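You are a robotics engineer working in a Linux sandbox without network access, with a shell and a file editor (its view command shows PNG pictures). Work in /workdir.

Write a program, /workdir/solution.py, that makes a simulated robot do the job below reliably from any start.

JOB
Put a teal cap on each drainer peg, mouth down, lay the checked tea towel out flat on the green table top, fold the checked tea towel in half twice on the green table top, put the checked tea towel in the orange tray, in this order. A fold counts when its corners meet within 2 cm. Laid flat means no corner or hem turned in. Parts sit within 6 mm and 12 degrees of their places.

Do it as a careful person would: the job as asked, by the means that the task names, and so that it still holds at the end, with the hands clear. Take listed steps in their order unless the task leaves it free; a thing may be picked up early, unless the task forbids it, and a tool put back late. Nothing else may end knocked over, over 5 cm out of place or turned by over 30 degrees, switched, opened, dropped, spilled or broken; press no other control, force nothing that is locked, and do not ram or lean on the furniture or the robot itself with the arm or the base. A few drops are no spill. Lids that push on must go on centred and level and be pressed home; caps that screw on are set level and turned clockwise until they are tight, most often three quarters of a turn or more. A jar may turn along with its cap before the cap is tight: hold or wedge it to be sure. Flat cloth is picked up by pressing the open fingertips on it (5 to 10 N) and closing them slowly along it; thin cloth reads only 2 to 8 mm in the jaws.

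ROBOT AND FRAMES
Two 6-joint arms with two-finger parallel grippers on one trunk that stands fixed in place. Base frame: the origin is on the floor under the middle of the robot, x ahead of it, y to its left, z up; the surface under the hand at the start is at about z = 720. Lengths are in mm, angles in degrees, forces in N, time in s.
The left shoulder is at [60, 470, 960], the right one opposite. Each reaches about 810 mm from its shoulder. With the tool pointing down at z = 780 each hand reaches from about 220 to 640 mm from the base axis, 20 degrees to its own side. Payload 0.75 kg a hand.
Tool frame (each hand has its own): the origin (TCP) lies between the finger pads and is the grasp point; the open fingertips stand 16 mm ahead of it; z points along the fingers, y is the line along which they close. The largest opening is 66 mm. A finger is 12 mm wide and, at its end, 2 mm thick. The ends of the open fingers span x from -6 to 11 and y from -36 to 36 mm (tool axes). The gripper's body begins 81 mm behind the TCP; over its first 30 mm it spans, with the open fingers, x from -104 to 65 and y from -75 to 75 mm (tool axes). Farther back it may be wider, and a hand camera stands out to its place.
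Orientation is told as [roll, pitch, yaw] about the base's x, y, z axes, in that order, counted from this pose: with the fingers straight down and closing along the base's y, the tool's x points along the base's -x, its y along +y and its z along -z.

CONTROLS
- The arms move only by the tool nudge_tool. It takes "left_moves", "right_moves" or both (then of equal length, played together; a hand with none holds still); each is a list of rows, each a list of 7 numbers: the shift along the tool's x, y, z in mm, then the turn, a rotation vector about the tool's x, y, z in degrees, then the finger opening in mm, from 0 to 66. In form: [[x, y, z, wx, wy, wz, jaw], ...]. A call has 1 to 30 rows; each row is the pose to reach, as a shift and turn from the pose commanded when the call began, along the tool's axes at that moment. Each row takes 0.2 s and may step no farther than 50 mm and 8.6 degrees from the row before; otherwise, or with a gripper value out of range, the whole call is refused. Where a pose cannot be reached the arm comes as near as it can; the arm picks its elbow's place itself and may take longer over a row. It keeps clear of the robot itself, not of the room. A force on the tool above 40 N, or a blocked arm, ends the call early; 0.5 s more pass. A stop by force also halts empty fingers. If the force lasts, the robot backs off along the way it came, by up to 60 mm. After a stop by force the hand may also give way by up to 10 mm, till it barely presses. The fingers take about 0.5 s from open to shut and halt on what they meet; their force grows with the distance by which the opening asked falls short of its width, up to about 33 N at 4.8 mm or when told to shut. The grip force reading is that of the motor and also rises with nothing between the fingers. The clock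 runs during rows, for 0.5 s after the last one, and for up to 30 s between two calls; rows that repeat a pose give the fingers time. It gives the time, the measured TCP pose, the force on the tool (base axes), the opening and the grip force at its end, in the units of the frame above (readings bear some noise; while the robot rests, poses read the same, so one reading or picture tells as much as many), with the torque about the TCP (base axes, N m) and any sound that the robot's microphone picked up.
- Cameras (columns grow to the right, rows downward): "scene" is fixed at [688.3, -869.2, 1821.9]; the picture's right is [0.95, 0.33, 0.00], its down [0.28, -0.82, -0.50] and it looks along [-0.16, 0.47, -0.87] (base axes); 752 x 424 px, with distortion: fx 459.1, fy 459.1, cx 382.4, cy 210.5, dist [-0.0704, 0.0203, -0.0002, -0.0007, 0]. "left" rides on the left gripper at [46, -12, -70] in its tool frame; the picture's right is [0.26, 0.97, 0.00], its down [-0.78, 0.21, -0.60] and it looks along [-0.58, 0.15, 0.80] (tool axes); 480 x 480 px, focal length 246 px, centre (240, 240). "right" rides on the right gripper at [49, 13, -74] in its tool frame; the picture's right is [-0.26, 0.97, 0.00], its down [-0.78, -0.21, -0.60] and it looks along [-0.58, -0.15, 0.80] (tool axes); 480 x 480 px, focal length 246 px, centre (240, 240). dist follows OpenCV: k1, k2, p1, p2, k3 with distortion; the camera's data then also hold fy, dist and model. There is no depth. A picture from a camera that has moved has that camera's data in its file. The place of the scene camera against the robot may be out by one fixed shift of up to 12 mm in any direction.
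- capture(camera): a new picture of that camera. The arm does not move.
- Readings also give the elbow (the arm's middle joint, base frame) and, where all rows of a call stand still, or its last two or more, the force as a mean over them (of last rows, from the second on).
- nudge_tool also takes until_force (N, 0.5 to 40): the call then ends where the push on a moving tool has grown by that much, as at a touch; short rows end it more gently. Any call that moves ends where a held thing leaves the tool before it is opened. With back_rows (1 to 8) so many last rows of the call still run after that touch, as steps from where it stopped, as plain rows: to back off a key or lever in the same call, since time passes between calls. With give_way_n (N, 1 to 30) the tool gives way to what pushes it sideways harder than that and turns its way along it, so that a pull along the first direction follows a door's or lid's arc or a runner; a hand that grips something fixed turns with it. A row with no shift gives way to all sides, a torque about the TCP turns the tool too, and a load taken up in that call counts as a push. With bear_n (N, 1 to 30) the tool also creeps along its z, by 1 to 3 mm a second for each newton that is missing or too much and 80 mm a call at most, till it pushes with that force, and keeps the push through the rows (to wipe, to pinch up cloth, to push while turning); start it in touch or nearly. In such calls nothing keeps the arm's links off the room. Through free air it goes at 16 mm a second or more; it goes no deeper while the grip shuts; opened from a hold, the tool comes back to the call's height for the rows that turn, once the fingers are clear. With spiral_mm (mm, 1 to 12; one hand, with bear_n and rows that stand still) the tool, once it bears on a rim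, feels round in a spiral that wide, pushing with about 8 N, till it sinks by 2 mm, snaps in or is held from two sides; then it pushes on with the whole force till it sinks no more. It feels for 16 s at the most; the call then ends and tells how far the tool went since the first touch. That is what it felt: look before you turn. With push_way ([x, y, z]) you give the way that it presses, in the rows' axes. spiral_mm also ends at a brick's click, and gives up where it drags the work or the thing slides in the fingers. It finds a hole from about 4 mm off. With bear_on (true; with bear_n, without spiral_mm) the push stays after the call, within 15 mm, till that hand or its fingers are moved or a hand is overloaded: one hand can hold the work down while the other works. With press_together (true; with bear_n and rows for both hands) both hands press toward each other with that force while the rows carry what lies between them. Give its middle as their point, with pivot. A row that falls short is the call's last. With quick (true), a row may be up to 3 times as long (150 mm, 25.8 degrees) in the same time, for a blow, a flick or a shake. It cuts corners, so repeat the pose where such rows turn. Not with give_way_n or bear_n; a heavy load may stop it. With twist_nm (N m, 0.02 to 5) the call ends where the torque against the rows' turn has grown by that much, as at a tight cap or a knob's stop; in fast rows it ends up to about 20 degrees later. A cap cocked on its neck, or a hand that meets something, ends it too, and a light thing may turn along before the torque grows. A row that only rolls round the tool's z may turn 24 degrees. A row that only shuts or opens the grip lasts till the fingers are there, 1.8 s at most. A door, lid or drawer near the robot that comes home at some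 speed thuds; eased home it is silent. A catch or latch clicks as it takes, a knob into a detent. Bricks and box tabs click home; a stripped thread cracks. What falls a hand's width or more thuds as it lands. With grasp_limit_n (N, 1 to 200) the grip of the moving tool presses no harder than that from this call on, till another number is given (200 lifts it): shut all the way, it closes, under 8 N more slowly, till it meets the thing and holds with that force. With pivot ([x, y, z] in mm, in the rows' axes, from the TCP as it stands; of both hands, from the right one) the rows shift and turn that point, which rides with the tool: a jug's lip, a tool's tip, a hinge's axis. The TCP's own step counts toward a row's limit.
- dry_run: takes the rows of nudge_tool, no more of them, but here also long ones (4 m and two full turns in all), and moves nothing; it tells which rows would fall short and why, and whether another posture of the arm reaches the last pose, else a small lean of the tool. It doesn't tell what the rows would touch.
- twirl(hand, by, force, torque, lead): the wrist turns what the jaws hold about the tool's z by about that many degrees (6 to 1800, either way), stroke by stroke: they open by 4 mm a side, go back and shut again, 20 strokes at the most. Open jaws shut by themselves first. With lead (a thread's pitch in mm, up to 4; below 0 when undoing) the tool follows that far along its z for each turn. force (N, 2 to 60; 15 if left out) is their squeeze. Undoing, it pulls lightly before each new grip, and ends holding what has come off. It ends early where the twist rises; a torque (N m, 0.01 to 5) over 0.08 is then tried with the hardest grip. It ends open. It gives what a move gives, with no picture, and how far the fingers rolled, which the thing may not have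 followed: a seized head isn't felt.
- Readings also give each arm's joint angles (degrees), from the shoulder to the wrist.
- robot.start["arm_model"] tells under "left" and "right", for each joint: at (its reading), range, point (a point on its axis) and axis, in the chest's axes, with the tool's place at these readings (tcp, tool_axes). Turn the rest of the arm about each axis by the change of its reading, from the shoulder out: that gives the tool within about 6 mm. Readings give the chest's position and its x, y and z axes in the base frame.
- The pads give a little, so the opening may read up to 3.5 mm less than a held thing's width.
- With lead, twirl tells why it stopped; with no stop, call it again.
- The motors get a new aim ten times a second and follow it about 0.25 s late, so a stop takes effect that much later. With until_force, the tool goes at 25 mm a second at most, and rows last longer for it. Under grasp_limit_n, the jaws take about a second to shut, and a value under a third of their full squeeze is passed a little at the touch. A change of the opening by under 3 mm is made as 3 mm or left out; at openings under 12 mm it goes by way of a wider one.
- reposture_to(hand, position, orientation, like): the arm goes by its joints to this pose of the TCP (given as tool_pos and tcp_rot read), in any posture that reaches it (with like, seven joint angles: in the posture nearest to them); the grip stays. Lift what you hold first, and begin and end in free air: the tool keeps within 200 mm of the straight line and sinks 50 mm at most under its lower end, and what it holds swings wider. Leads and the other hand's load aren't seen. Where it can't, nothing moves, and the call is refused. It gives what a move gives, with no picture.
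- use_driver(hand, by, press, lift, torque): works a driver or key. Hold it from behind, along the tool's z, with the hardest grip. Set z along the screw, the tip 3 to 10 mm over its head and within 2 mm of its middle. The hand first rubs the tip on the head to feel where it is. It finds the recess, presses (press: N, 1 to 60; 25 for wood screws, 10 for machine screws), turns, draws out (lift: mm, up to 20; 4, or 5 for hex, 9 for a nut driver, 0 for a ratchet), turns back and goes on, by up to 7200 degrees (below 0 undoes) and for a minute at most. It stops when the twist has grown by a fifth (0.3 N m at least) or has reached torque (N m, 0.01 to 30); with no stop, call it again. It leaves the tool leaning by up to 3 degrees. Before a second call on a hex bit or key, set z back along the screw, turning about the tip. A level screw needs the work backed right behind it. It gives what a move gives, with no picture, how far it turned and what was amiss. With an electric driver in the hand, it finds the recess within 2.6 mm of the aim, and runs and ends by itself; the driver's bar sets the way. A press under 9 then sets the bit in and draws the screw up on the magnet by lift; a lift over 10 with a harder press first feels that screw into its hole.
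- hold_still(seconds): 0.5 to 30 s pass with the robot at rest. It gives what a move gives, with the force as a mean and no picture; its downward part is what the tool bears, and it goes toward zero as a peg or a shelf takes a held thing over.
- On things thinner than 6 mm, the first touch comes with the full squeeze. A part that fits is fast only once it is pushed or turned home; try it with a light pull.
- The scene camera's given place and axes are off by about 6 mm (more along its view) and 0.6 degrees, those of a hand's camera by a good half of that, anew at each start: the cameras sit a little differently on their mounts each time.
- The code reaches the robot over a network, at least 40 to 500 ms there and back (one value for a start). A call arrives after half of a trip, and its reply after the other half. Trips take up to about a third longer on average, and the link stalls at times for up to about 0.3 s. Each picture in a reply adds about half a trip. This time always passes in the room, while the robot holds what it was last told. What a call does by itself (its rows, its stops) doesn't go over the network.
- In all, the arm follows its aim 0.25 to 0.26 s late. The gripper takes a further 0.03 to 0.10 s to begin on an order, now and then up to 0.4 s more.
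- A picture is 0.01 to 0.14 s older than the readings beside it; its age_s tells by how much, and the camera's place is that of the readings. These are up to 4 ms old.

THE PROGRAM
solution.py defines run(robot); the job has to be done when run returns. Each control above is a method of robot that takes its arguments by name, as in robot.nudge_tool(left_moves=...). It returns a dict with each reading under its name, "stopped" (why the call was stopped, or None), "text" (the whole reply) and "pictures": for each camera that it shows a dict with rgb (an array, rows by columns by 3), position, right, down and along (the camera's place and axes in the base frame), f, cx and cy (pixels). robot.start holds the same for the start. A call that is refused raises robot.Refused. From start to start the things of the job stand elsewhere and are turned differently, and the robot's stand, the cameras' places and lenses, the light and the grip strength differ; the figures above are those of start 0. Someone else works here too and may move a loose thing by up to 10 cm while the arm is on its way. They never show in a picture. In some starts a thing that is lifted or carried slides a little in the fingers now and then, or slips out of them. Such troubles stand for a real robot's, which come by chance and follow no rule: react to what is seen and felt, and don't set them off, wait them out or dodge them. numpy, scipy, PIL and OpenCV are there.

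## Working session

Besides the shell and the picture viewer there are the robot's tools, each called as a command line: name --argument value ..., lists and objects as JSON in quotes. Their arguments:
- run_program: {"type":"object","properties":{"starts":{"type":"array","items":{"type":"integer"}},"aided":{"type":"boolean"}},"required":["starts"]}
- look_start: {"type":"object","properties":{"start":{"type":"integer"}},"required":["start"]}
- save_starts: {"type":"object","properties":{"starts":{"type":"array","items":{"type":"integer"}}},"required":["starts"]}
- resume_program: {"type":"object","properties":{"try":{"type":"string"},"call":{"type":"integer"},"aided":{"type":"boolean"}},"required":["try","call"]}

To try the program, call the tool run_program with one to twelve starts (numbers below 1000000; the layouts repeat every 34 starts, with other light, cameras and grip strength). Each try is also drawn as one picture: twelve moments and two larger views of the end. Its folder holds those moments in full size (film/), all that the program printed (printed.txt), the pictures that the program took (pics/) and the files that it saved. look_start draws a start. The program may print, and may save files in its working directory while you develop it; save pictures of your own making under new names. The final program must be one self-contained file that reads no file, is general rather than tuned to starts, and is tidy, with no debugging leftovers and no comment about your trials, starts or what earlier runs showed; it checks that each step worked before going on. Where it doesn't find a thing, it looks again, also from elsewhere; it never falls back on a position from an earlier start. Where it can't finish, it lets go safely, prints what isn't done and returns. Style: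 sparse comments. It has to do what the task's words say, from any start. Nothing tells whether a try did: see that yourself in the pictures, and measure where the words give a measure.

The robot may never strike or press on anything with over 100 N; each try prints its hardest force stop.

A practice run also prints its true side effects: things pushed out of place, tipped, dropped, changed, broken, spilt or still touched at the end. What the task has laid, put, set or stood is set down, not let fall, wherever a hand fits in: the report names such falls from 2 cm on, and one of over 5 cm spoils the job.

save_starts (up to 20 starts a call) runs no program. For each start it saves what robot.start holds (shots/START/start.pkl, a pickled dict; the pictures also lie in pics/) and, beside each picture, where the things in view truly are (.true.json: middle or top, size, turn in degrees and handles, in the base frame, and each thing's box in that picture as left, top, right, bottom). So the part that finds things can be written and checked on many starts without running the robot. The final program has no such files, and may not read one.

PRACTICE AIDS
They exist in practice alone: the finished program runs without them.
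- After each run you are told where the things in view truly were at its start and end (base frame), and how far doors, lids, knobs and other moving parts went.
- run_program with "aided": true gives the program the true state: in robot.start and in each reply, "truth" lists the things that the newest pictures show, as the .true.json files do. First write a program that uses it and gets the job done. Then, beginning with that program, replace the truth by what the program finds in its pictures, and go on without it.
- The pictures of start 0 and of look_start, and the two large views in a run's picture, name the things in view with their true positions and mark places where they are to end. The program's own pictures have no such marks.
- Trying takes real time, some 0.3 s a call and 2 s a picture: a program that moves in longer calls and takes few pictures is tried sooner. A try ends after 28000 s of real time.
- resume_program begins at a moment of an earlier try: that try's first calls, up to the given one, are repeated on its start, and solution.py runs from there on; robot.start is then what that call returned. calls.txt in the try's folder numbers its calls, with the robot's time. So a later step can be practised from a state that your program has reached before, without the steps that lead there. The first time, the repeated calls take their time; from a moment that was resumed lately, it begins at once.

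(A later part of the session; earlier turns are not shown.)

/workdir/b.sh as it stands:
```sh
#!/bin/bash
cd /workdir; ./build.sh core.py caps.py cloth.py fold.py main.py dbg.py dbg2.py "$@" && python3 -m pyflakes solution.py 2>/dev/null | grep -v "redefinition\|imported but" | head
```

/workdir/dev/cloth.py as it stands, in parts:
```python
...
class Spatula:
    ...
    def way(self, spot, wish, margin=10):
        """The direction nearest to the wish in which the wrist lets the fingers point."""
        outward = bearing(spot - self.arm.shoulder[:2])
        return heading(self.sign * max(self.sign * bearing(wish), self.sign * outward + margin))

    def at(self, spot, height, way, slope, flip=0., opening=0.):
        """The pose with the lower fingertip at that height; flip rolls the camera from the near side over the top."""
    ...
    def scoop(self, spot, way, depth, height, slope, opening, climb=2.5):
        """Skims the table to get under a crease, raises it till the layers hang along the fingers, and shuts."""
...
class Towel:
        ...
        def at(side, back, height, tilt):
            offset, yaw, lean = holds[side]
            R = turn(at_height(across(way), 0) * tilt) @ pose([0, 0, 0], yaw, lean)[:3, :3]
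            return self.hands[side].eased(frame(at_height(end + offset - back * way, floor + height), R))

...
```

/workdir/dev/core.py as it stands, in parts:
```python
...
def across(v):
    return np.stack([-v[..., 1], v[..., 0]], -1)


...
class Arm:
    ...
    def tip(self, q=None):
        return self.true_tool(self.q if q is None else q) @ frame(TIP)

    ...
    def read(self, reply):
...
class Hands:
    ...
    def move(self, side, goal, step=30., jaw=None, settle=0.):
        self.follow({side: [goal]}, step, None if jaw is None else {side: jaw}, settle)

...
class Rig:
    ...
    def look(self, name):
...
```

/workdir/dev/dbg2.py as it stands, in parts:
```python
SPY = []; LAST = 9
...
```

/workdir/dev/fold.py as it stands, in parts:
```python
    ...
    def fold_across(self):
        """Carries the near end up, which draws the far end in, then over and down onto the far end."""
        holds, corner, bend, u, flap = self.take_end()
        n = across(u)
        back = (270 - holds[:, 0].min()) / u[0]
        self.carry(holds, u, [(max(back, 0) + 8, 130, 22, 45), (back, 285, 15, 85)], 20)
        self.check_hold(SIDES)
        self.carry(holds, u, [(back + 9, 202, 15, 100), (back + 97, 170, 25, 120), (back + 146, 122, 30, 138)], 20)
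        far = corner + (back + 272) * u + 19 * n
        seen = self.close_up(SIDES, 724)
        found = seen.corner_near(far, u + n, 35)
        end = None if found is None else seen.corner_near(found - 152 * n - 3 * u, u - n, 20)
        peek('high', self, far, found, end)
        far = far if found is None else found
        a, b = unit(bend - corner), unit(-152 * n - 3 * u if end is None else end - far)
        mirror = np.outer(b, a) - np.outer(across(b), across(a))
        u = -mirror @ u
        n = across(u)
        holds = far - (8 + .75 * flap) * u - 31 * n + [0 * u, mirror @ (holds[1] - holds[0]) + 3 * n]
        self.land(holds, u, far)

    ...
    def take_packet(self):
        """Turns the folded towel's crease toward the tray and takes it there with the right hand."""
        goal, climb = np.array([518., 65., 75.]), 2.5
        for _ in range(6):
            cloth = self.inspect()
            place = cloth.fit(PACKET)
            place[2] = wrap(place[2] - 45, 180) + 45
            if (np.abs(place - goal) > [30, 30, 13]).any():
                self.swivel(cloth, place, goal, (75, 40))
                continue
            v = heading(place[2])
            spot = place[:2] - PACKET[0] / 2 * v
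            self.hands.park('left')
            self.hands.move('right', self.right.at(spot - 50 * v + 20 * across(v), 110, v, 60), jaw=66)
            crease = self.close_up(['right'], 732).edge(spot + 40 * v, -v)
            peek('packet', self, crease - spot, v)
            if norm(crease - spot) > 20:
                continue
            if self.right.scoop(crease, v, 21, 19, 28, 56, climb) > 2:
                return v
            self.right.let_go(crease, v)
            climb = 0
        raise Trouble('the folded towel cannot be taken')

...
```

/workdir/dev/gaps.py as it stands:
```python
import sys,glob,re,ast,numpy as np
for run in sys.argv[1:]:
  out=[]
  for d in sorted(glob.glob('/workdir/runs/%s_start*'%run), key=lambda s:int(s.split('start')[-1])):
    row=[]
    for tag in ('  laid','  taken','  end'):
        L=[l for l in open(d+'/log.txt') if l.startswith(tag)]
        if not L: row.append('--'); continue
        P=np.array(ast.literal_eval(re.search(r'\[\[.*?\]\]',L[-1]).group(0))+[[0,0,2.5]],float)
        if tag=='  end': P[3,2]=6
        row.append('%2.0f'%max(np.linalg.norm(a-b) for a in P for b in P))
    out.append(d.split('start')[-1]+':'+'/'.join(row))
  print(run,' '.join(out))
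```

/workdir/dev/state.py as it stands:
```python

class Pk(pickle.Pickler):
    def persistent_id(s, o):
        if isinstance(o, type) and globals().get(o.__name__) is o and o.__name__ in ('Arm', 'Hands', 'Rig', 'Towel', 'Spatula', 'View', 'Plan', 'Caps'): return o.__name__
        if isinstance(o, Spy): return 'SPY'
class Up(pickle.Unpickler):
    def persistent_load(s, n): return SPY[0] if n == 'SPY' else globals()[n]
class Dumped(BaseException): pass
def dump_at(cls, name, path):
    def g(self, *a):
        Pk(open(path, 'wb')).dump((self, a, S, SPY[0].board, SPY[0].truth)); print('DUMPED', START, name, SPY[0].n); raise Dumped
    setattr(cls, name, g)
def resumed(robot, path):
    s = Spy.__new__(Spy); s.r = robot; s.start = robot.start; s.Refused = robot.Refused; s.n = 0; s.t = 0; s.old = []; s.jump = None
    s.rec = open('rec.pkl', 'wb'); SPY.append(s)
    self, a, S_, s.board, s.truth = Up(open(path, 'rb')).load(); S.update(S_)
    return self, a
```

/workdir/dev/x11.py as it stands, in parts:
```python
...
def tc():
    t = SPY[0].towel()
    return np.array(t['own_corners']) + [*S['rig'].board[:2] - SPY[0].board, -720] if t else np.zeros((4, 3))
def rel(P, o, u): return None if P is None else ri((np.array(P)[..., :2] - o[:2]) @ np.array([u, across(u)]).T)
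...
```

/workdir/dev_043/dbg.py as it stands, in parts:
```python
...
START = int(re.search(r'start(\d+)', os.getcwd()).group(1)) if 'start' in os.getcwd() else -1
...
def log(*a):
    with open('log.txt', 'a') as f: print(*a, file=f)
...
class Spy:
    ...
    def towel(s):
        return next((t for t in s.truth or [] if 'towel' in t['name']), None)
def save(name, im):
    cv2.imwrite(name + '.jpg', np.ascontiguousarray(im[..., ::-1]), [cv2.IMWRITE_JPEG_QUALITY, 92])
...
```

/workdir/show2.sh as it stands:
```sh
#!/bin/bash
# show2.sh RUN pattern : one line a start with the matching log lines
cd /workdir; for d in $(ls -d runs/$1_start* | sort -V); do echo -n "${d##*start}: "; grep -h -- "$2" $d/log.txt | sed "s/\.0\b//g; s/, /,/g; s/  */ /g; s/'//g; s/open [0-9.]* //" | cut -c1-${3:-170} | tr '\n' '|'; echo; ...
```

run_program --starts '[212,213,214,215,216,217,218,219,220,221,222,223]' --aided true

```text
start 212: the program ran to its end; ended at 357 s after 203 calls; force stops 0; side effects: none; picture: runs/059_start212/film.png
truly, at the start (base frame, mm): teal bottle cap middle [285.0, -468.0, 734.0], turned -90.0 degrees; teal bottle cap middle [275.0, -409.0, 734.0], turned -40.0 degrees; teal bottle cap middle [285.0, -350.0, 734.0], turned 10.0 degrees; teal bottle cap middle [275.0, -291.0, 734.0], turned 60.0 degrees; teal bottle cap middle [285.0, -232.0, 734.0], turned 110.0 degrees; checked tea towel middle [459.0, 216.0, 721.0], its own corners [[205.0, 77.0, 721.0], [666.0, 37.0, 722.0], [705.0, 351.0, 721.0], [244.0, 391.0, 721.0]], 100% lying open; green table top top [498.0, -150.0, 720.0], turned -90.0 degrees; orange tray top [563.0, -350.0, 724.0], turned 0.0 degrees; cap drainer middle [370.0, -350.0, 746.0], turned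 0.0 degrees; draining board middle [328.0, -350.0, 724.0], turned 0.0 degrees; folded yellow t-shirt middle [421.0, -638.0, 751.0], turned -89.0 degrees; folded yellow t-shirt middle [419.0, -635.0, 730.0], turned -91.0 degrees; orange tray middle [563.0, -350.0, 735.0], turned 0.0 degrees
truly, at the end (base frame, mm): teal bottle cap middle [285.0, -468.0, 734.0], turned -90.0 degrees; teal bottle cap middle [275.0, -409.0, 734.0], turned -40.0 degrees; teal bottle cap middle [285.0, -350.0, 734.0], turned 10.0 degrees; teal bottle cap middle [275.0, -291.0, 734.0], turned 60.0 degrees; teal bottle cap middle [285.0, -232.0, 734.0], turned 110.0 degrees; checked tea towel middle [560.0, -364.0, 728.0], its own corners [[479.0, -258.0, 725.0], [476.0, -260.0, 726.0], [470.0, -257.0, 727.0], [477.0, -274.0, 725.0]], 27% lying open; green table top top [498.0, -150.0, 720.0], turned -90.0 degrees; orange tray top [563.0, -350.0, 724.0], turned 0.0 degrees; cap drainer middle [370.0, -350.0, 746.0], turned 0.0 degrees; orange tray middle [563.0, -350.0, 735.0], turned 0.0 degrees; draining board middle [328.0, -350.0, 724.0], turned 0.0 degrees; folded yellow t-shirt middle [421.0, -638.0, 751.0], turned -89.0 degrees; folded yellow t-shirt middle [419.0, -635.0, 730.0], turned -91.0 degrees
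The job is done.

start 213: the program ran to its end; ended at 331 s after 204 calls; force stops 0; side effects: none; picture: runs/059_start213/film.png
truly, at the start (base frame, mm): teal bottle cap middle [285.0, -468.0, 734.0], turned -90.0 degrees; teal bottle cap middle [275.0, -409.0, 734.0], turned -40.0 degrees; teal bottle cap middle [285.0, -350.0, 734.0], turned 10.0 degrees; teal bottle cap middle [275.0, -291.0, 734.0], turned 60.0 degrees; teal bottle cap middle [285.0, -232.0, 734.0], turned 110.0 degrees; checked tea towel middle [445.0, 199.0, 721.0], its own corners [[191.0, 60.0, 721.0], [652.0, 20.0, 722.0], [691.0, 334.0, 721.0], [230.0, 374.0, 721.0]], 100% lying open; green table top top [498.0, -150.0, 720.0], turned -90.0 degrees; orange tray top [563.0, -350.0, 724.0], turned 0.0 degrees; cap drainer middle [370.0, -350.0, 746.0], turned 0.0 degrees; draining board middle [328.0, -350.0, 724.0], turned 0.0 degrees; orange tray middle [563.0, -350.0, 735.0], turned 0.0 degrees; folded yellow t-shirt middle [421.0, -638.0, 751.0], turned -89.0 degrees; folded yellow t-shirt middle [419.0, -635.0, 730.0], turned -91.0 degrees
truly, at the end (base frame, mm): teal bottle cap middle [285.0, -468.0, 734.0], turned -90.0 degrees; teal bottle cap middle [275.0, -409.0, 734.0], turned -40.0 degrees; teal bottle cap middle [285.0, -350.0, 734.0], turned 10.0 degrees; teal bottle cap middle [275.0, -291.0, 734.0], turned 60.0 degrees; teal bottle cap middle [285.0, -232.0, 734.0], turned 110.0 degrees; checked tea towel middle [554.0, -370.0, 728.0], its own corners [[476.0, -256.0, 725.0], [475.0, -264.0, 727.0], [467.0, -267.0, 729.0], [476.0, -272.0, 725.0]], 26% lying open; green table top top [498.0, -150.0, 720.0], turned -90.0 degrees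; orange tray top [563.0, -350.0, 724.0], turned 0.0 degrees; cap drainer middle [370.0, -350.0, 746.0], turned 0.0 degrees; orange tray middle [563.0, -350.0, 735.0], turned 0.0 degrees; draining board middle [328.0, -350.0, 724.0], turned 0.0 degrees; folded yellow t-shirt middle [421.0, -638.0, 751.0], turned -89.0 degrees; folded yellow t-shirt middle [419.0, -635.0, 730.0], turned -91.0 degrees
The job is done.

start 214: the program ran to its end; ended at 323 s after 200 calls; force stops 0; side effects: none; picture: runs/059_start214/film.png
truly, at the start (base frame, mm): teal bottle cap middle [335.0, -518.0, 734.0], turned -90.0 degrees; teal bottle cap middle [325.0, -459.0, 734.0], turned -40.0 degrees; teal bottle cap middle [335.0, -400.0, 734.0], turned 10.0 degrees; teal bottle cap middle [325.0, -341.0, 734.0], turned 60.0 degrees; teal bottle cap middle [335.0, -282.0, 734.0], turned 110.0 degrees; checked tea towel middle [441.0, 204.0, 719.0], its own corners [[227.0, 19.0, 700.0], [678.0, 69.0, 722.0], [656.0, 384.0, 721.0], [233.0, 333.0, 673.0]], 100% lying open; green table top top [548.0, -200.0, 720.0], turned -90.0 degrees; orange tray top [613.0, -400.0, 724.0], turned 0.0 degrees; cap drainer middle [420.0, -400.0, 746.0], turned 0.0 degrees; draining board middle [378.0, -400.0, 724.0], turned 0.0 degrees
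truly, at the end (base frame, mm): teal bottle cap middle [335.0, -518.0, 734.0], turned -90.0 degrees; teal bottle cap middle [325.0, -459.0, 734.0], turned -40.0 degrees; teal bottle cap middle [335.0, -400.0, 734.0], turned 10.0 degrees; teal bottle cap middle [325.0, -341.0, 734.0], turned 60.0 degrees; teal bottle cap middle [335.0, -282.0, 734.0], turned 110.0 degrees; checked tea towel middle [613.0, -426.0, 728.0], its own corners [[542.0, -316.0, 725.0], [537.0, -313.0, 726.0], [532.0, -309.0, 728.0], [543.0, -329.0, 725.0]], 27% lying open; green table top top [548.0, -200.0, 720.0], turned -90.0 degrees; orange tray top [612.0, -402.0, 724.0], turned 0.0 degrees; cap drainer middle [420.0, -400.0, 746.0], turned 0.0 degrees; orange tray middle [612.0, -402.0, 735.0], turned 0.0 degrees; draining board middle [378.0, -400.0, 724.0], turned 0.0 degrees; folded yellow t-shirt middle [471.0, -688.0, 751.0], turned -89.0 degrees; folded yellow t-shirt middle [469.0, -685.0, 730.0], turned -91.0 degrees
The job is done.

start 215: the program ran to its end; ended at 300 s after 204 calls; force stops 0; side effects: none; picture: runs/059_start215/film.png
truly, at the start (base frame, mm): teal bottle cap middle [335.0, -518.0, 734.0], turned -90.0 degrees; teal bottle cap middle [325.0, -459.0, 734.0], turned -40.0 degrees; teal bottle cap middle [335.0, -400.0, 734.0], turned 10.0 degrees; teal bottle cap middle [325.0, -341.0, 734.0], turned 60.0 degrees; teal bottle cap middle [335.0, -282.0, 734.0], turned 110.0 degrees; checked tea towel middle [497.0, 168.0, 721.0], its own corners [[245.0, 26.0, 721.0], [706.0, -8.0, 722.0], [741.0, 306.0, 721.0], [280.0, 340.0, 721.0]], 100% lying open; green table top top [548.0, -200.0, 720.0], turned -90.0 degrees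; orange tray top [613.0, -400.0, 724.0], turned 0.0 degrees; cap drainer middle [420.0, -400.0, 746.0], turned 0.0 degrees; draining board middle [378.0, -400.0, 724.0], turned 0.0 degrees; folded yellow t-shirt middle [471.0, -688.0, 751.0], turned -89.0 degrees; folded yellow t-shirt middle [469.0, -685.0, 730.0], turned -91.0 degrees; orange tray middle [613.0, -400.0, 735.0], turned 0.0 degrees
truly, at the end (base frame, mm): teal bottle cap middle [335.0, -518.0, 734.0], turned -90.0 degrees; teal bottle cap middle [325.0, -459.0, 734.0], turned -40.0 degrees; teal bottle cap middle [335.0, -400.0, 734.0], turned 10.0 degrees; teal bottle cap middle [325.0, -341.0, 734.0], turned 60.0 degrees; teal bottle cap middle [335.0, -282.0, 734.0], turned 110.0 degrees; checked tea towel middle [614.0, -417.0, 728.0], its own corners [[539.0, -304.0, 725.0], [538.0, -307.0, 727.0], [532.0, -306.0, 728.0], [539.0, -318.0, 725.0]], 27% lying open; green table top top [548.0, -200.0, 720.0], turned -90.0 degrees; orange tray top [613.0, -400.0, 724.0], turned 0.0 degrees; cap drainer middle [420.0, -400.0, 746.0], turned 0.0 degrees; orange tray middle [613.0, -400.0, 735.0], turned 0.0 degrees; draining board middle [378.0, -400.0, 724.0], turned 0.0 degrees; folded yellow t-shirt middle [471.0, -688.0, 751.0], turned -89.0 degrees; folded yellow t-shirt middle [469.0, -685.0, 730.0], turned -91.0 degrees
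The job is done.

start 216: the program ran to its end; ended at 430 s after 224 calls; force stops 0; side effects: none; picture: runs/059_start216/film.png
truly, at the start (base frame, mm): teal bottle cap middle [335.0, -518.0, 734.0], turned -90.0 degrees; teal bottle cap middle [325.0, -459.0, 734.0], turned -40.0 degrees; teal bottle cap middle [335.0, -400.0, 734.0], turned 10.0 degrees; teal bottle cap middle [325.0, -341.0, 734.0], turned 60.0 degrees; teal bottle cap middle [335.0, -282.0, 734.0], turned 110.0 degrees; checked tea towel middle [426.0, 154.0, 718.0], its own corners [[233.0, 44.0, 637.0], [609.0, -48.0, 722.0], [684.0, 260.0, 721.0], [233.0, 351.0, 712.0]], 97% lying open; green table top top [548.0, -200.0, 720.0], turned -90.0 degrees; orange tray top [613.0, -400.0, 724.0], turned 0.0 degrees; cap drainer middle [420.0, -400.0, 746.0], turned 0.0 degrees; draining board middle [378.0, -400.0, 724.0], turned 0.0 degrees; orange tray middle [613.0, -400.0, 735.0], turned 0.0 degrees; folded yellow t-shirt middle [471.0, -688.0, 751.0], turned -89.0 degrees; folded yellow t-shirt middle [469.0, -685.0, 730.0], turned -91.0 degrees
truly, at the end (base frame, mm): teal bottle cap middle [335.0, -518.0, 734.0], turned -90.0 degrees; teal bottle cap middle [325.0, -459.0, 734.0], turned -40.0 degrees; teal bottle cap middle [335.0, -400.0, 734.0], turned 10.0 degrees; teal bottle cap middle [325.0, -341.0, 734.0], turned 60.0 degrees; teal bottle cap middle [335.0, -282.0, 734.0], turned 110.0 degrees; checked tea towel middle [606.0, -424.0, 728.0], its own corners [[531.0, -307.0, 726.0], [532.0, -315.0, 728.0], [523.0, -316.0, 729.0], [531.0, -321.0, 725.0]], 26% lying open; green table top top [548.0, -200.0, 720.0], turned -90.0 degrees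; orange tray top [612.0, -403.0, 724.0], turned 0.0 degrees; cap drainer middle [420.0, -400.0, 746.0], turned 0.0 degrees; orange tray middle [612.0, -403.0, 735.0], turned 0.0 degrees; draining board middle [378.0, -400.0, 724.0], turned 0.0 degrees; folded yellow t-shirt middle [471.0, -688.0, 751.0], turned -89.0 degrees; door lever middle [189.0, 722.0, 1021.0], turned to -0.0 degrees (shut 0.0, open 40.0); folded yellow t-shirt middle [469.0, -685.0, 730.0], turned -91.0 degrees
truly, parts that move: door lever turns from 0 (shut) to 40 (open) degrees: -0 at the start, -0 to -0 on the way, -0 at the end
The job is done.

start 217: the program ran to its end; ended at 337 s after 218 calls; force stops 0; side effects: none; picture: runs/059_start217/film.png
truly, at the start (base frame, mm): teal bottle cap middle [285.0, -518.0, 734.0], turned -90.0 degrees; teal bottle cap middle [275.0, -459.0, 734.0], turned -40.0 degrees; teal bottle cap middle [285.0, -400.0, 734.0], turned 10.0 degrees; teal bottle cap middle [275.0, -341.0, 734.0], turned 60.0 degrees; teal bottle cap middle [285.0, -282.0, 734.0], turned 110.0 degrees; checked tea towel middle [387.0, 165.0, 719.0], its own corners [[179.0, -12.0, 688.0], [619.0, 20.0, 722.0], [609.0, 337.0, 721.0], [185.0, 303.0, 674.0]], 99% lying open; green table top top [498.0, -200.0, 720.0], turned -90.0 degrees; orange tray top [563.0, -400.0, 724.0], turned 0.0 degrees; cap drainer middle [370.0, -400.0, 746.0], turned 0.0 degrees; draining board middle [328.0, -400.0, 724.0], turned 0.0 degrees; orange tray middle [563.0, -400.0, 735.0], turned 0.0 degrees; folded yellow t-shirt middle [421.0, -688.0, 751.0], turned -89.0 degrees; folded yellow t-shirt middle [419.0, -685.0, 730.0], turned -91.0 degrees
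truly, at the end (base frame, mm): teal bottle cap middle [285.0, -518.0, 734.0], turned -90.0 degrees; teal bottle cap middle [275.0, -459.0, 734.0], turned -40.0 degrees; teal bottle cap middle [285.0, -400.0, 734.0], turned 10.0 degrees; teal bottle cap middle [275.0, -341.0, 734.0], turned 60.0 degrees; teal bottle cap middle [285.0, -282.0, 734.0], turned 110.0 degrees; checked tea towel middle [564.0, -421.0, 728.0], its own corners [[488.0, -305.0, 726.0], [483.0, -317.0, 728.0], [476.0, -316.0, 729.0], [490.0, -320.0, 725.0]], 27% lying open; green table top top [498.0, -200.0, 720.0], turned -90.0 degrees; orange tray top [563.0, -401.0, 724.0], turned 0.0 degrees; cap drainer middle [370.0, -400.0, 746.0], turned 0.0 degrees; orange tray middle [563.0, -401.0, 735.0], turned 0.0 degrees; draining board middle [328.0, -400.0, 724.0], turned 0.0 degrees; folded yellow t-shirt middle [421.0, -688.0, 751.0], turned -89.0 degrees; folded yellow t-shirt middle [419.0, -685.0, 730.0], turned -91.0 degrees
The job is done.

start 218: the program ran to its end; ended at 312 s after 214 calls; force stops 0; side effects: none; picture: runs/059_start218/film.png
truly, at the start (base frame, mm): teal bottle cap middle [335.0, -518.0, 734.0], turned -90.0 degrees; teal bottle cap middle [325.0, -459.0, 734.0], turned -40.0 degrees; teal bottle cap middle [335.0, -400.0, 734.0], turned 10.0 degrees; teal bottle cap middle [325.0, -341.0, 734.0], turned 60.0 degrees; teal bottle cap middle [335.0, -282.0, 734.0], turned 110.0 degrees; checked tea towel middle [478.0, 176.0, 721.0], its own corners [[266.0, -20.0, 721.0], [723.0, 53.0, 722.0], [684.0, 367.0, 721.0], [228.0, 294.0, 715.0]], 100% lying open; green table top top [548.0, -200.0, 720.0], turned -90.0 degrees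; orange tray top [613.0, -400.0, 724.0], turned 0.0 degrees; draining board middle [378.0, -400.0, 724.0], turned 0.0 degrees; cap drainer middle [420.0, -400.0, 746.0], turned 0.0 degrees; orange tray middle [613.0, -400.0, 735.0], turned 0.0 degrees; folded yellow t-shirt middle [471.0, -688.0, 751.0], turned -89.0 degrees; folded yellow t-shirt middle [469.0, -685.0, 730.0], turned -91.0 degrees
truly, at the end (base frame, mm): teal bottle cap middle [335.0, -518.0, 734.0], turned -90.0 degrees; teal bottle cap middle [325.0, -459.0, 734.0], turned -40.0 degrees; teal bottle cap middle [335.0, -400.0, 734.0], turned 10.0 degrees; teal bottle cap middle [325.0, -341.0, 734.0], turned 60.0 degrees; teal bottle cap middle [335.0, -282.0, 734.0], turned 110.0 degrees; checked tea towel middle [609.0, -410.0, 728.0], its own corners [[529.0, -297.0, 727.0], [532.0, -306.0, 728.0], [527.0, -305.0, 730.0], [531.0, -305.0, 725.0]], 26% lying open; green table top top [548.0, -200.0, 720.0], turned -90.0 degrees; orange tray top [613.0, -400.0, 724.0], turned 0.0 degrees; cap drainer middle [420.0, -400.0, 746.0], turned 0.0 degrees; orange tray middle [613.0, -400.0, 735.0], turned 0.0 degrees; draining board middle [378.0, -400.0, 724.0], turned 0.0 degrees; folded yellow t-shirt middle [471.0, -688.0, 751.0], turned -89.0 degrees; folded yellow t-shirt middle [469.0, -685.0, 730.0], turned -91.0 degrees
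The job is done.

start 219: the program ran to its end; ended at 357 s after 194 calls; force stops 0; side effects: none; picture: runs/059_start219/film.png
truly, at the start (base frame, mm): teal bottle cap middle [285.0, -468.0, 734.0], turned -90.0 degrees; teal bottle cap middle [275.0, -409.0, 734.0], turned -40.0 degrees; teal bottle cap middle [285.0, -350.0, 734.0], turned 10.0 degrees; teal bottle cap middle [275.0, -291.0, 734.0], turned 60.0 degrees; teal bottle cap middle [285.0, -232.0, 734.0], turned 110.0 degrees; checked tea towel middle [468.0, 193.0, 721.0], its own corners [[240.0, 15.0, 721.0], [701.0, 50.0, 722.0], [689.0, 366.0, 721.0], [228.0, 331.0, 721.0]], 100% lying open; green table top top [498.0, -150.0, 720.0], turned -90.0 degrees; orange tray top [563.0, -350.0, 724.0], turned 0.0 degrees; cap drainer middle [370.0, -350.0, 746.0], turned 0.0 degrees; draining board middle [328.0, -350.0, 724.0], turned 0.0 degrees; folded yellow t-shirt middle [421.0, -638.0, 751.0], turned -89.0 degrees; folded yellow t-shirt middle [419.0, -635.0, 730.0], turned -91.0 degrees; orange tray middle [563.0, -350.0, 735.0], turned 0.0 degrees
truly, at the end (base frame, mm): teal bottle cap middle [285.0, -468.0, 734.0], turned -90.0 degrees; teal bottle cap middle [275.0, -409.0, 734.0], turned -40.0 degrees; teal bottle cap middle [285.0, -350.0, 734.0], turned 10.0 degrees; teal bottle cap middle [275.0, -291.0, 734.0], turned 60.0 degrees; teal bottle cap middle [285.0, -232.0, 734.0], turned 110.0 degrees; checked tea towel middle [563.0, -372.0, 728.0], its own corners [[484.0, -261.0, 725.0], [489.0, -264.0, 727.0], [485.0, -254.0, 726.0], [483.0, -277.0, 725.0]], 28% lying open; green table top top [498.0, -150.0, 720.0], turned -90.0 degrees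; orange tray top [563.0, -350.0, 724.0], turned 0.0 degrees; cap drainer middle [370.0, -350.0, 746.0], turned 0.0 degrees; orange tray middle [563.0, -350.0, 735.0], turned 0.0 degrees; draining board middle [328.0, -350.0, 724.0], turned 0.0 degrees; folded yellow t-shirt middle [421.0, -638.0, 751.0], turned -89.0 degrees; folded yellow t-shirt middle [419.0, -635.0, 730.0], turned -91.0 degrees
The job is done.

start 220: the program ran to its end; ended at 295 s after 201 calls; force stops 0; side effects: none; picture: runs/059_start220/film.png
truly, at the start (base frame, mm): teal bottle cap middle [335.0, -518.0, 734.0], turned -90.0 degrees; teal bottle cap middle [325.0, -459.0, 734.0], turned -40.0 degrees; teal bottle cap middle [335.0, -400.0, 734.0], turned 10.0 degrees; teal bottle cap middle [325.0, -341.0, 734.0], turned 60.0 degrees; teal bottle cap middle [335.0, -282.0, 734.0], turned 110.0 degrees; checked tea towel middle [445.0, 167.0, 719.0], its own corners [[227.0, 90.0, 647.0], [604.0, -55.0, 722.0], [715.0, 241.0, 721.0], [275.0, 386.0, 721.0]], 100% lying open; green table top top [548.0, -200.0, 720.0], turned -90.0 degrees; orange tray top [613.0, -400.0, 724.0], turned 0.0 degrees; cap drainer middle [420.0, -400.0, 746.0], turned 0.0 degrees; draining board middle [378.0, -400.0, 724.0], turned 0.0 degrees; folded yellow t-shirt middle [471.0, -688.0, 751.0], turned -89.0 degrees; orange tray middle [613.0, -400.0, 735.0], turned 0.0 degrees; folded yellow t-shirt middle [469.0, -685.0, 730.0], turned -91.0 degrees
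truly, at the end (base frame, mm): teal bottle cap middle [335.0, -518.0, 734.0], turned -90.0 degrees; teal bottle cap middle [325.0, -459.0, 734.0], turned -40.0 degrees; teal bottle cap middle [335.0, -400.0, 734.0], turned 10.0 degrees; teal bottle cap middle [325.0, -341.0, 734.0], turned 60.0 degrees; teal bottle cap middle [335.0, -282.0, 734.0], turned 110.0 degrees; checked tea towel middle [612.0, -413.0, 728.0], its own corners [[547.0, -291.0, 726.0], [542.0, -303.0, 728.0], [538.0, -302.0, 730.0], [545.0, -303.0, 725.0]], 27% lying open; green table top top [548.0, -200.0, 720.0], turned -90.0 degrees; orange tray top [613.0, -400.0, 724.0], turned 0.0 degrees; cap drainer middle [420.0, -400.0, 746.0], turned 0.0 degrees; orange tray middle [613.0, -400.0, 735.0], turned 0.0 degrees; draining board middle [378.0, -400.0, 724.0], turned 0.0 degrees; folded yellow t-shirt middle [471.0, -688.0, 751.0], turned -89.0 degrees; folded yellow t-shirt middle [469.0, -685.0, 730.0], turned -91.0 degrees
The job is done.

start 221: the program ran to its end; ended at 341 s after 208 calls; force stops 0; side effects: none; picture: runs/059_start221/film.png
truly, at the start (base frame, mm): teal bottle cap middle [335.0, -518.0, 734.0], turned -90.0 degrees; teal bottle cap middle [325.0, -459.0, 734.0], turned -40.0 degrees; teal bottle cap middle [335.0, -400.0, 734.0], turned 10.0 degrees; teal bottle cap middle [325.0, -341.0, 734.0], turned 60.0 degrees; teal bottle cap middle [335.0, -282.0, 734.0], turned 110.0 degrees; checked tea towel middle [503.0, 141.0, 721.0], its own corners [[272.0, -33.0, 721.0], [734.0, -6.0, 722.0], [727.0, 311.0, 721.0], [265.0, 283.0, 721.0]], 100% lying open; green table top top [548.0, -200.0, 720.0], turned -90.0 degrees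; orange tray top [613.0, -400.0, 724.0], turned 0.0 degrees; draining board middle [378.0, -400.0, 724.0], turned 0.0 degrees; cap drainer middle [420.0, -400.0, 746.0], turned 0.0 degrees
truly, at the end (base frame, mm): teal bottle cap middle [335.0, -518.0, 734.0], turned -90.0 degrees; teal bottle cap middle [325.0, -459.0, 734.0], turned -40.0 degrees; teal bottle cap middle [335.0, -400.0, 734.0], turned 10.0 degrees; teal bottle cap middle [325.0, -341.0, 734.0], turned 60.0 degrees; teal bottle cap middle [335.0, -282.0, 734.0], turned 110.0 degrees; checked tea towel middle [611.0, -424.0, 728.0], its own corners [[544.0, -303.0, 726.0], [541.0, -313.0, 728.0], [537.0, -312.0, 731.0], [543.0, -314.0, 725.0]], 27% lying open; green table top top [548.0, -200.0, 720.0], turned -90.0 degrees; orange tray top [613.0, -401.0, 724.0], turned 0.0 degrees; cap drainer middle [420.0, -400.0, 746.0], turned 0.0 degrees; orange tray middle [613.0, -401.0, 735.0], turned 0.0 degrees; draining board middle [378.0, -400.0, 724.0], turned 0.0 degrees; folded yellow t-shirt middle [471.0, -688.0, 751.0], turned -89.0 degrees; folded yellow t-shirt middle [469.0, -685.0, 730.0], turned -91.0 degrees
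The job is done.

start 222: the program ran to its end; ended at 311 s after 199 calls; force stops 0; side effects: none; picture: runs/059_start222/film.png
truly, at the start (base frame, mm): teal bottle cap middle [335.0, -518.0, 734.0], turned -90.0 degrees; teal bottle cap middle [325.0, -459.0, 734.0], turned -40.0 degrees; teal bottle cap middle [335.0, -400.0, 734.0], turned 10.0 degrees; teal bottle cap middle [325.0, -341.0, 734.0], turned 60.0 degrees; teal bottle cap middle [335.0, -282.0, 734.0], turned 110.0 degrees; checked tea towel middle [450.0, 125.0, 720.0], its own corners [[223.0, -17.0, 681.0], [660.0, -51.0, 722.0], [694.0, 263.0, 721.0], [234.0, 296.0, 717.0]], 100% lying open; green table top top [548.0, -200.0, 720.0], turned -90.0 degrees; orange tray top [613.0, -400.0, 724.0], turned 0.0 degrees; draining board middle [378.0, -400.0, 724.0], turned 0.0 degrees; cap drainer middle [420.0, -400.0, 746.0], turned 0.0 degrees; orange tray middle [613.0, -400.0, 735.0], turned 0.0 degrees; folded yellow t-shirt middle [471.0, -688.0, 751.0], turned -89.0 degrees; folded yellow t-shirt middle [469.0, -685.0, 730.0], turned -91.0 degrees
truly, at the end (base frame, mm): teal bottle cap middle [335.0, -518.0, 734.0], turned -90.0 degrees; teal bottle cap middle [325.0, -459.0, 734.0], turned -40.0 degrees; teal bottle cap middle [335.0, -400.0, 734.0], turned 10.0 degrees; teal bottle cap middle [325.0, -341.0, 734.0], turned 60.0 degrees; teal bottle cap middle [335.0, -282.0, 734.0], turned 110.0 degrees; checked tea towel middle [613.0, -421.0, 729.0], its own corners [[537.0, -310.0, 725.0], [539.0, -311.0, 727.0], [535.0, -304.0, 728.0], [537.0, -322.0, 725.0]], 27% lying open; green table top top [548.0, -200.0, 720.0], turned -90.0 degrees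; orange tray top [613.0, -400.0, 724.0], turned 0.0 degrees; cap drainer middle [420.0, -400.0, 746.0], turned 0.0 degrees; orange tray middle [613.0, -400.0, 735.0], turned 0.0 degrees; draining board middle [378.0, -400.0, 724.0], turned 0.0 degrees; folded yellow t-shirt middle [471.0, -688.0, 751.0], turned -89.0 degrees; folded yellow t-shirt middle [469.0, -685.0, 730.0], turned -91.0 degrees
The job is done.

start 223: the program ran to its end; ended at 316 s after 201 calls; force stops 0; side effects: none; picture: runs/059_start223/film.png
truly, at the start (base frame, mm): teal bottle cap middle [335.0, -518.0, 734.0], turned -90.0 degrees; teal bottle cap middle [325.0, -459.0, 734.0], turned -40.0 degrees; teal bottle cap middle [335.0, -400.0, 734.0], turned 10.0 degrees; teal bottle cap middle [325.0, -341.0, 734.0], turned 60.0 degrees; teal bottle cap middle [335.0, -282.0, 734.0], turned 110.0 degrees; checked tea towel middle [497.0, 201.0, 721.0], its own corners [[252.0, 48.0, 721.0], [714.0, 34.0, 722.0], [735.0, 350.0, 721.0], [273.0, 364.0, 721.0]], 100% lying open; green table top top [548.0, -200.0, 720.0], turned -90.0 degrees; orange tray top [613.0, -400.0, 724.0], turned 0.0 degrees; draining board middle [378.0, -400.0, 724.0], turned 0.0 degrees; cap drainer middle [420.0, -400.0, 746.0], turned 0.0 degrees; orange tray middle [613.0, -400.0, 735.0], turned 0.0 degrees; folded yellow t-shirt middle [471.0, -688.0, 751.0], turned -89.0 degrees; folded yellow t-shirt middle [469.0, -685.0, 730.0], turned -91.0 degrees
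truly, at the end (base frame, mm): teal bottle cap middle [335.0, -518.0, 734.0], turned -90.0 degrees; teal bottle cap middle [325.0, -459.0, 734.0], turned -40.0 degrees; teal bottle cap middle [335.0, -400.0, 734.0], turned 10.0 degrees; teal bottle cap middle [325.0, -341.0, 734.0], turned 60.0 degrees; teal bottle cap middle [335.0, -282.0, 734.0], turned 110.0 degrees; checked tea towel middle [615.0, -421.0, 728.0], its own corners [[549.0, -303.0, 725.0], [537.0, -313.0, 727.0], [530.0, -313.0, 729.0], [548.0, -318.0, 725.0]], 27% lying open; green table top top [548.0, -200.0, 720.0], turned -90.0 degrees; orange tray top [613.0, -400.0, 724.0], turned 0.0 degrees; cap drainer middle [420.0, -400.0, 746.0], turned 0.0 degrees; orange tray middle [613.0, -400.0, 735.0], turned 0.0 degrees; draining board middle [378.0, -400.0, 724.0], turned 0.0 degrees; folded yellow t-shirt middle [471.0, -688.0, 751.0], turned -89.0 degrees; folded yellow t-shirt middle [469.0, -685.0, 730.0], turned -91.0 degrees
The job is done.
```

```bash
cd /workdir; ./show2.sh 059 "lifted\| down \|laid\|taken\|  end\|TROUBLE\|MOVED" 56; python3 dev/gaps.py 059
```

```text
212:  lifted [[-1,-7,55],[11,-11,62]] flap 31.7 [26,4,-23] 13| down [[2,-13,29],[-17,-12,32],[-11,2,1]] tip [-41,-29] | laid [[4,-5,3],[-13,-2,4],[-11,2,1]]| taken [[7,-2,2],[-9,-1,4],[-12,2,1]] 8.2 [-85,531]| end [[1,9,7],[-2,3,6],[-16,2,5]] 65.3 [-88,85] 1.019903|
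213:  lifted [[9,0,59],[21,-4,66]] flap 22.6 [21,7,-27] 132| down [[2,-15,34],[-17,-12,33],[-12,-2,1]] tip [-29,-35]| laid [[7,-6,2],[-7,0,4],[-12,-1,1]]| taken [[-1,4,4],[-8,0,4],[-12,-1,1]] 9.8 [-76,538]| end [[-11,9,9],[-8,1,7],[-16,0,5]] 66 [-88,85] 1.049245|
214:  lifted [[6,-4,59],[16,-8,69]] flap 30.5 [27,6,-23] 130| down [[3,-17,30],[-9,-14,30],[-12,-3,1]] tip [-35,-33] | laid [[6,-4,3],[-7,-4,4],[-12,-3,1]]| taken [[9,-2,2],[-4,-3,4],[-12,-3,1]] 3.1 [-127,598]| end [[7,10,8],[3,5,6],[-13,-1,5]] 65.5 [-73,85] 1.03214|
215:  lifted [[7,-3,60],[18,-6,66]] flap 24.4 [24,5,-25] 136| down [[2,-13,35],[-15,-10,35],[-12,-1,1]] tip [-29,-32]| laid [[7,-2,4],[-3,-1,3],[-12,-1,1]]| taken [[5,3,3],[-4,1,3],[-13,-1,1]] 8.3 [-122,592]| end [[-2,7,8],[-3,1,7],[-14,0,5]] 66 [-74,92] 1.0418022|
216:  lifted [[7,-2,56],[18,-6,67]] flap 27.1 [28,9,-22] 156| down [[4,-16,33],[-15,-11,34],[-14,-1,1]] tip [-27,-33]| laid [[4,-6,2],[-10,-2,4],[-14,-2,1]]| taken [[-1,2,4],[-9,-1,4],[-14,0,1]] 8.6 [-120,598]| end [[-9,8,9],[-8,-1,8],[-14,0,5]] 66 [-83,87] 1.053366|
217:  lifted [[-1,-7,55],[12,-10,65]] flap 32 [36,6,-20] 148| down [[0,-12,27],[-18,-11,31],[-13,-3,1]] tip [-33,-32]| laid [[0,-2,3],[-13,2,4],[-14,-4,1]]| taken [[-5,7,4],[-12,4,4],[-13,-2,1]] 8.3 [-82,601]| end [[-11,12,9],[-12,5,8],[-15,-2,5]] 66 [-79,89] 1.027|
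218:  lifted [[6,-5,58],[18,-8,65]] flap 28 [26,4,-20] 141| down [[2,-20,30],[-18,-15,31],[-12,-1,1]] tip [-33,-32]| laid [[0,-4,3],[-11,-6,4],[-12,-1,1]]| taken [[-1,-3,3],[-11,-6,4],[-12,-2,1]] 3.3 [-129,601]| end [[-8,2,10],[-9,-3,8],[-8,-2,5]] 66 [-81,98] 1.01781|
219:  lifted [[8,1,56],[22,-4,64]] flap 26.1 [26,5,-21] 125| down [[4,-15,30],[-16,-16,33],[-12,0,1]] tip [-28,-31] | laid [[8,-8,3],[-6,-5,3],[-12,0,1]]| taken [[9,-6,1],[-7,-5,3],[-13,-1,1]] 3.5 [-98,535]| end [[7,-1,6],[-3,-5,7],[-16,1,5]] 65.8 [-79,86] 1.0309|
220:  lifted [[5,-2,56],[17,-6,67]] flap 29.8 [26,7,-23] 133| down [[2,-13,33],[-18,-8,36],[-12,-2,1]] tip [-35,-29] | laid [[2,-2,3],[-14,3,4],[-13,-1,1]]| taken [[-3,1,5],[-13,5,4],[-13,-2,1]] 3.1 [-127,597]| end [[-11,9,10],[-12,5,8],[-12,2,5]] 65.5 [-68,102] 1.0|
221:  lifted [[4,-2,54],[16,-5,65]] flap 27.4 [28,8,-21] 134| down [[3,-16,33],[-16,-12,35],[-13,-2,1]] tip [-28,-33]| laid [[4,-7,3],[-9,-1,4],[-13,-2,1]]| taken [[1,-3,4],[-10,2,4],[-12,-1,1]] 3.2 [-134,599]| end [[-9,7,11],[-10,3,8],[-11,1,5]] 66 [-70,92] 1.00975|
222:  lifted [[6,0,57],[19,-4,66]] flap 26.3 [27,5,-22] 126| down [[2,-14,31],[-17,-12,34],[-12,-2,1]] tip [-27,-31]| laid [[3,-3,2],[-17,0,6],[-12,-2,1]]| taken [[3,-1,2],[-15,2,4],[-13,0,1]] 10.4 [-132,594]| end [[6,2,8],[-1,-2,7],[-12,0,5]] 65.9 [-75,89] 1.02636|
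223:  lifted [[4,-2,53],[16,-6,66]] flap 28.6 [25,12,-21] 132| down [[3,-15,32],[-16,-10,34],[-12,-1,1]] tip [-31,-34]| laid [[3,-2,4],[-9,3,4],[-13,-1,1]]| taken [[-1,4,6],[-9,4,4],[-12,-1,1]] 8.5 [-128,595]| end [[-10,19,9],[-10,12,7],[-15,1,5]] 65.6 [-71,87] 1.0|
059 212:17/19/18 213:20/12/16 214:18/21/23 215:19/19/14 216:18/14/14 217:15/13/17 218:13/13/10 219:22/23/23 220:17/14/15 221:18/13/12 222:21/18/18 223:16/13/22
```

```bash
cd /workdir
python3 - <<'E'
p='dev/fold.py'; s=open(p).read()
s=s.replace("far - (8 + .75 * flap) * u - 31 * n","far - (16.5 + flap / 2) * u - 31 * n")
s=s.replace("self.right.scoop(crease, v, 21, 19, 28, 56, climb)","self.right.scoop(crease, v, 21, 19, V['slope'], 56, climb)")
s=s.replace("[(back + 9, 202, 15, 100), (back + 97, 170, 25, 120), (back + 146, 122, 30, 138)], 20)","[(back + a, *b) for a, *b in V['loop']], 20)")
open(p,'w').write(s)
E
cat > dev/x13.py <<'E'

V = dict(slope=34 if START % 2 else 28, loop=[(9, 202, 15, 100), (97, 170, 25, 120), (146, 122, 30, 138)])
if START >= 218: V['loop'] = [(20, 185, 15, 100), (80, 145, 25, 120), (136, 102, 32, 138)]
old_release = Towel.release
def release(self, holds, u):
    flipped = self.left.arm.tip()[:2, 0] @ u > 0
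    old_release(self, holds, u)
    if flipped:
        n = across(u); t = SPY[0].towel()
        log('  shape top', t['top_z'] - 720, 'middle', rel(np.array(t['centre'][:2]) + S['rig'].board[:2] - SPY[0].board, tc()[S['i'][3]], u))
        for i, a in enumerate((-35, -110)):
            spot = holds[0] + a * u + 85 * n
            self.hands.move('left', self.left.at(spot, 14, self.left.way(spot, -n, 18), 36, 178, 66), 20, 66)
            v = S['rig'].look('left'); save('side%d' % i, np.clip(v.rgb * (80 / v.felt_bright), 0, 255).astype(np.uint8))
        self.hands.move('left', self.left.at(spot + 60 * u, 70, self.left.way(spot, -n, 18), 44, 178, 66), 20, 66)
Towel.release = release
E
./b.sh x11.py state.py x13.py; export OMP_NUM_THREADS=1; python3 dev/fake2.py 040_start1 8 | tail -5; sed -n 30,80p dev/fake2.py
```

```text
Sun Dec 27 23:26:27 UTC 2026
                                                                                   ~^^^^^^^
KeyError: 'rig'

left [ 19.   8.  53.   1.  23. -66.] [ 54.  63. 133. 158.  90. 159.]
right [  34.   13.   47.  -10.   16. -107.] [ 57.  66. 119. 156.  92. 142.]
cache = '/tmp/cal_%s.pkl' % base
if os.path.exists(cache):
    x, rig.tray = pickle.load(open(cache, 'rb')); rig.unpack(x); spy.n = 19
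    for a in H.arms.values(): a.read(F.last); a.aim = a.q.copy()
else:
    rig.survey(); pickle.dump((rig.packed(), rig.tray), open(cache, 'wb'))
tw = G['Towel'](H, rig); rect = G['rectangle']; tw.beside = tw.free_y() - 325; rig.tray_in_place = lambda v: True
class C:
    def __init__(s, p): s.p = np.array(p, float); s.p[2] = (s.p[2] + 60) % 180 - 60; s.points = s.p[None, :2]
    def fit(s, size): return s.p.copy()
    def change(s, o): return 0
state = [C([400, tw.beside + 325, 90])]
def inspect(self, *a):
    x, y = np.clip(state[0].p[0] - 60, 320, 480), state[0].p[1]
    H.follow({s: [H[s].eased(G['pose'](p, 0, -10))] for s, p in (('left', [x, y + 140, 900]), ('right', [x, min(y - 140, -60), 900]))}, 40); return state[0]
T = G['Towel']; T.inspect = inspect; T.glance = lambda s: state[0]
sw = T.swivel
def swivel(self, cloth, place, goal, *a):
    sw(self, cloth, place, goal, *a); state[0] = C(goal + [0, 0, ang - 8])
T.swivel = swivel
def outline(self, size, cloth=None):
    p = state[0].p; a = G['wrap'](p[2], 90); return state[0], rect([*p[:2], a], size if abs(p[2]) < 45 else size[::-1])
T.outline = outline
class CC:
    def __init__(s, *a): pass
    def corner_near(s, g, d, w): return g
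    def edge(s, p, w): return p + 40 * w
G['Cloth'] = CC; rig.look = lambda k: None; G['peek'] = lambda *a: None; T.flap = lambda *a: 29.
try:
    state[0] = C([400, tw.beside + 325, 90]); tw.fold_across(); print('t', F.t); state[0] = C([440, 55, -20 + ang - 8]); tw.draw_into_tray(); print('t', F.t)
except Exception: print(traceback.format_exc()[-700:])
for k in F.lo: print(k, F.lo[k].round(), F.hi[k].round())

if len(sys.argv) > 3:
    old = H.send; cnt = [0, 0]
    def send(*a, **k):
        r = old(*a, **k); cnt[0] += 1
        if cnt[0] == cnt[1]: raise G['Trouble']('test')
        if cnt[0] > cnt[1] > 0: low.append(min(min(x.tip()[2, 3], G['apply'](x.tip(), G['BODY'])[:, 2].min()) for x in H.arms.values()) - 720)
        return r
    H.send = send
    for k in range(2, 75, 2):
        cnt[:] = 0, k; low = []; tw.left.floor = tw.right.floor = 725.; state[0] = C([400, tw.beside + 325, 90])
        try: tw.fold_across(); state[0] = C([440, 55, -20]); tw.draw_into_tray(); break
        except G['Trouble'] as e: pass
        res = [G['attempt'](a) for a in (H.set_down, H.back_out, H.unwind)]
        print(k, res, np.round(low), [int(np.linalg.norm(x.tip()[:3, 3] - x.parked[:3, 3])) for x in H.arms.values()])
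```

```bash
cd /workdir; python3 - <<'E'
p='dev/x13.py'; s=open(p).read()
s=s.replace("        log('  shape top'","        if 'i' in S: log('  shape top'").replace("            v = S['rig'].look('left'); save","            if 'i' in S: v = S['rig'].look('left'); save").replace("START >= 218","START >= 218 or START == 1")
open(p,'w').write(s)
E
./b.sh x11.py state.py x13.py; export OMP_NUM_THREADS=1; python3 dev/fake2.py 040_start1 8 | tail -6;  python3 dev/fake2.py 040_start1 3 | tail -6
```

```text
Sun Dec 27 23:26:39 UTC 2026
fast joint right [ 53.  26. 113.  77.  17.  -7.] [ 54.  28. 115. 109.  16. -35.]
t 108.29999999999998
t 164.79999999999993
left [ 10.  -9.  49.   1.  23. -66.] [ 54.  63. 133. 158.  90. 159.]
right [ -15.   13.   47.  -10.   16. -107.] [ 58.  66. 118. 156.  92. 142.]
fast joint right [ 55.  28. 109.  71.  17.   0.] [ 56.  30. 111. 102.  15. -28.]
t 108.5
t 164.49999999999997
left [ 10.  -9.  49.   1.  24. -67.] [ 52.  63. 136. 159.  90. 161.]
right [ -15.   16.   47.  -10.   15. -107.] [ 59.  66. 114. 155.  92. 140.]
```

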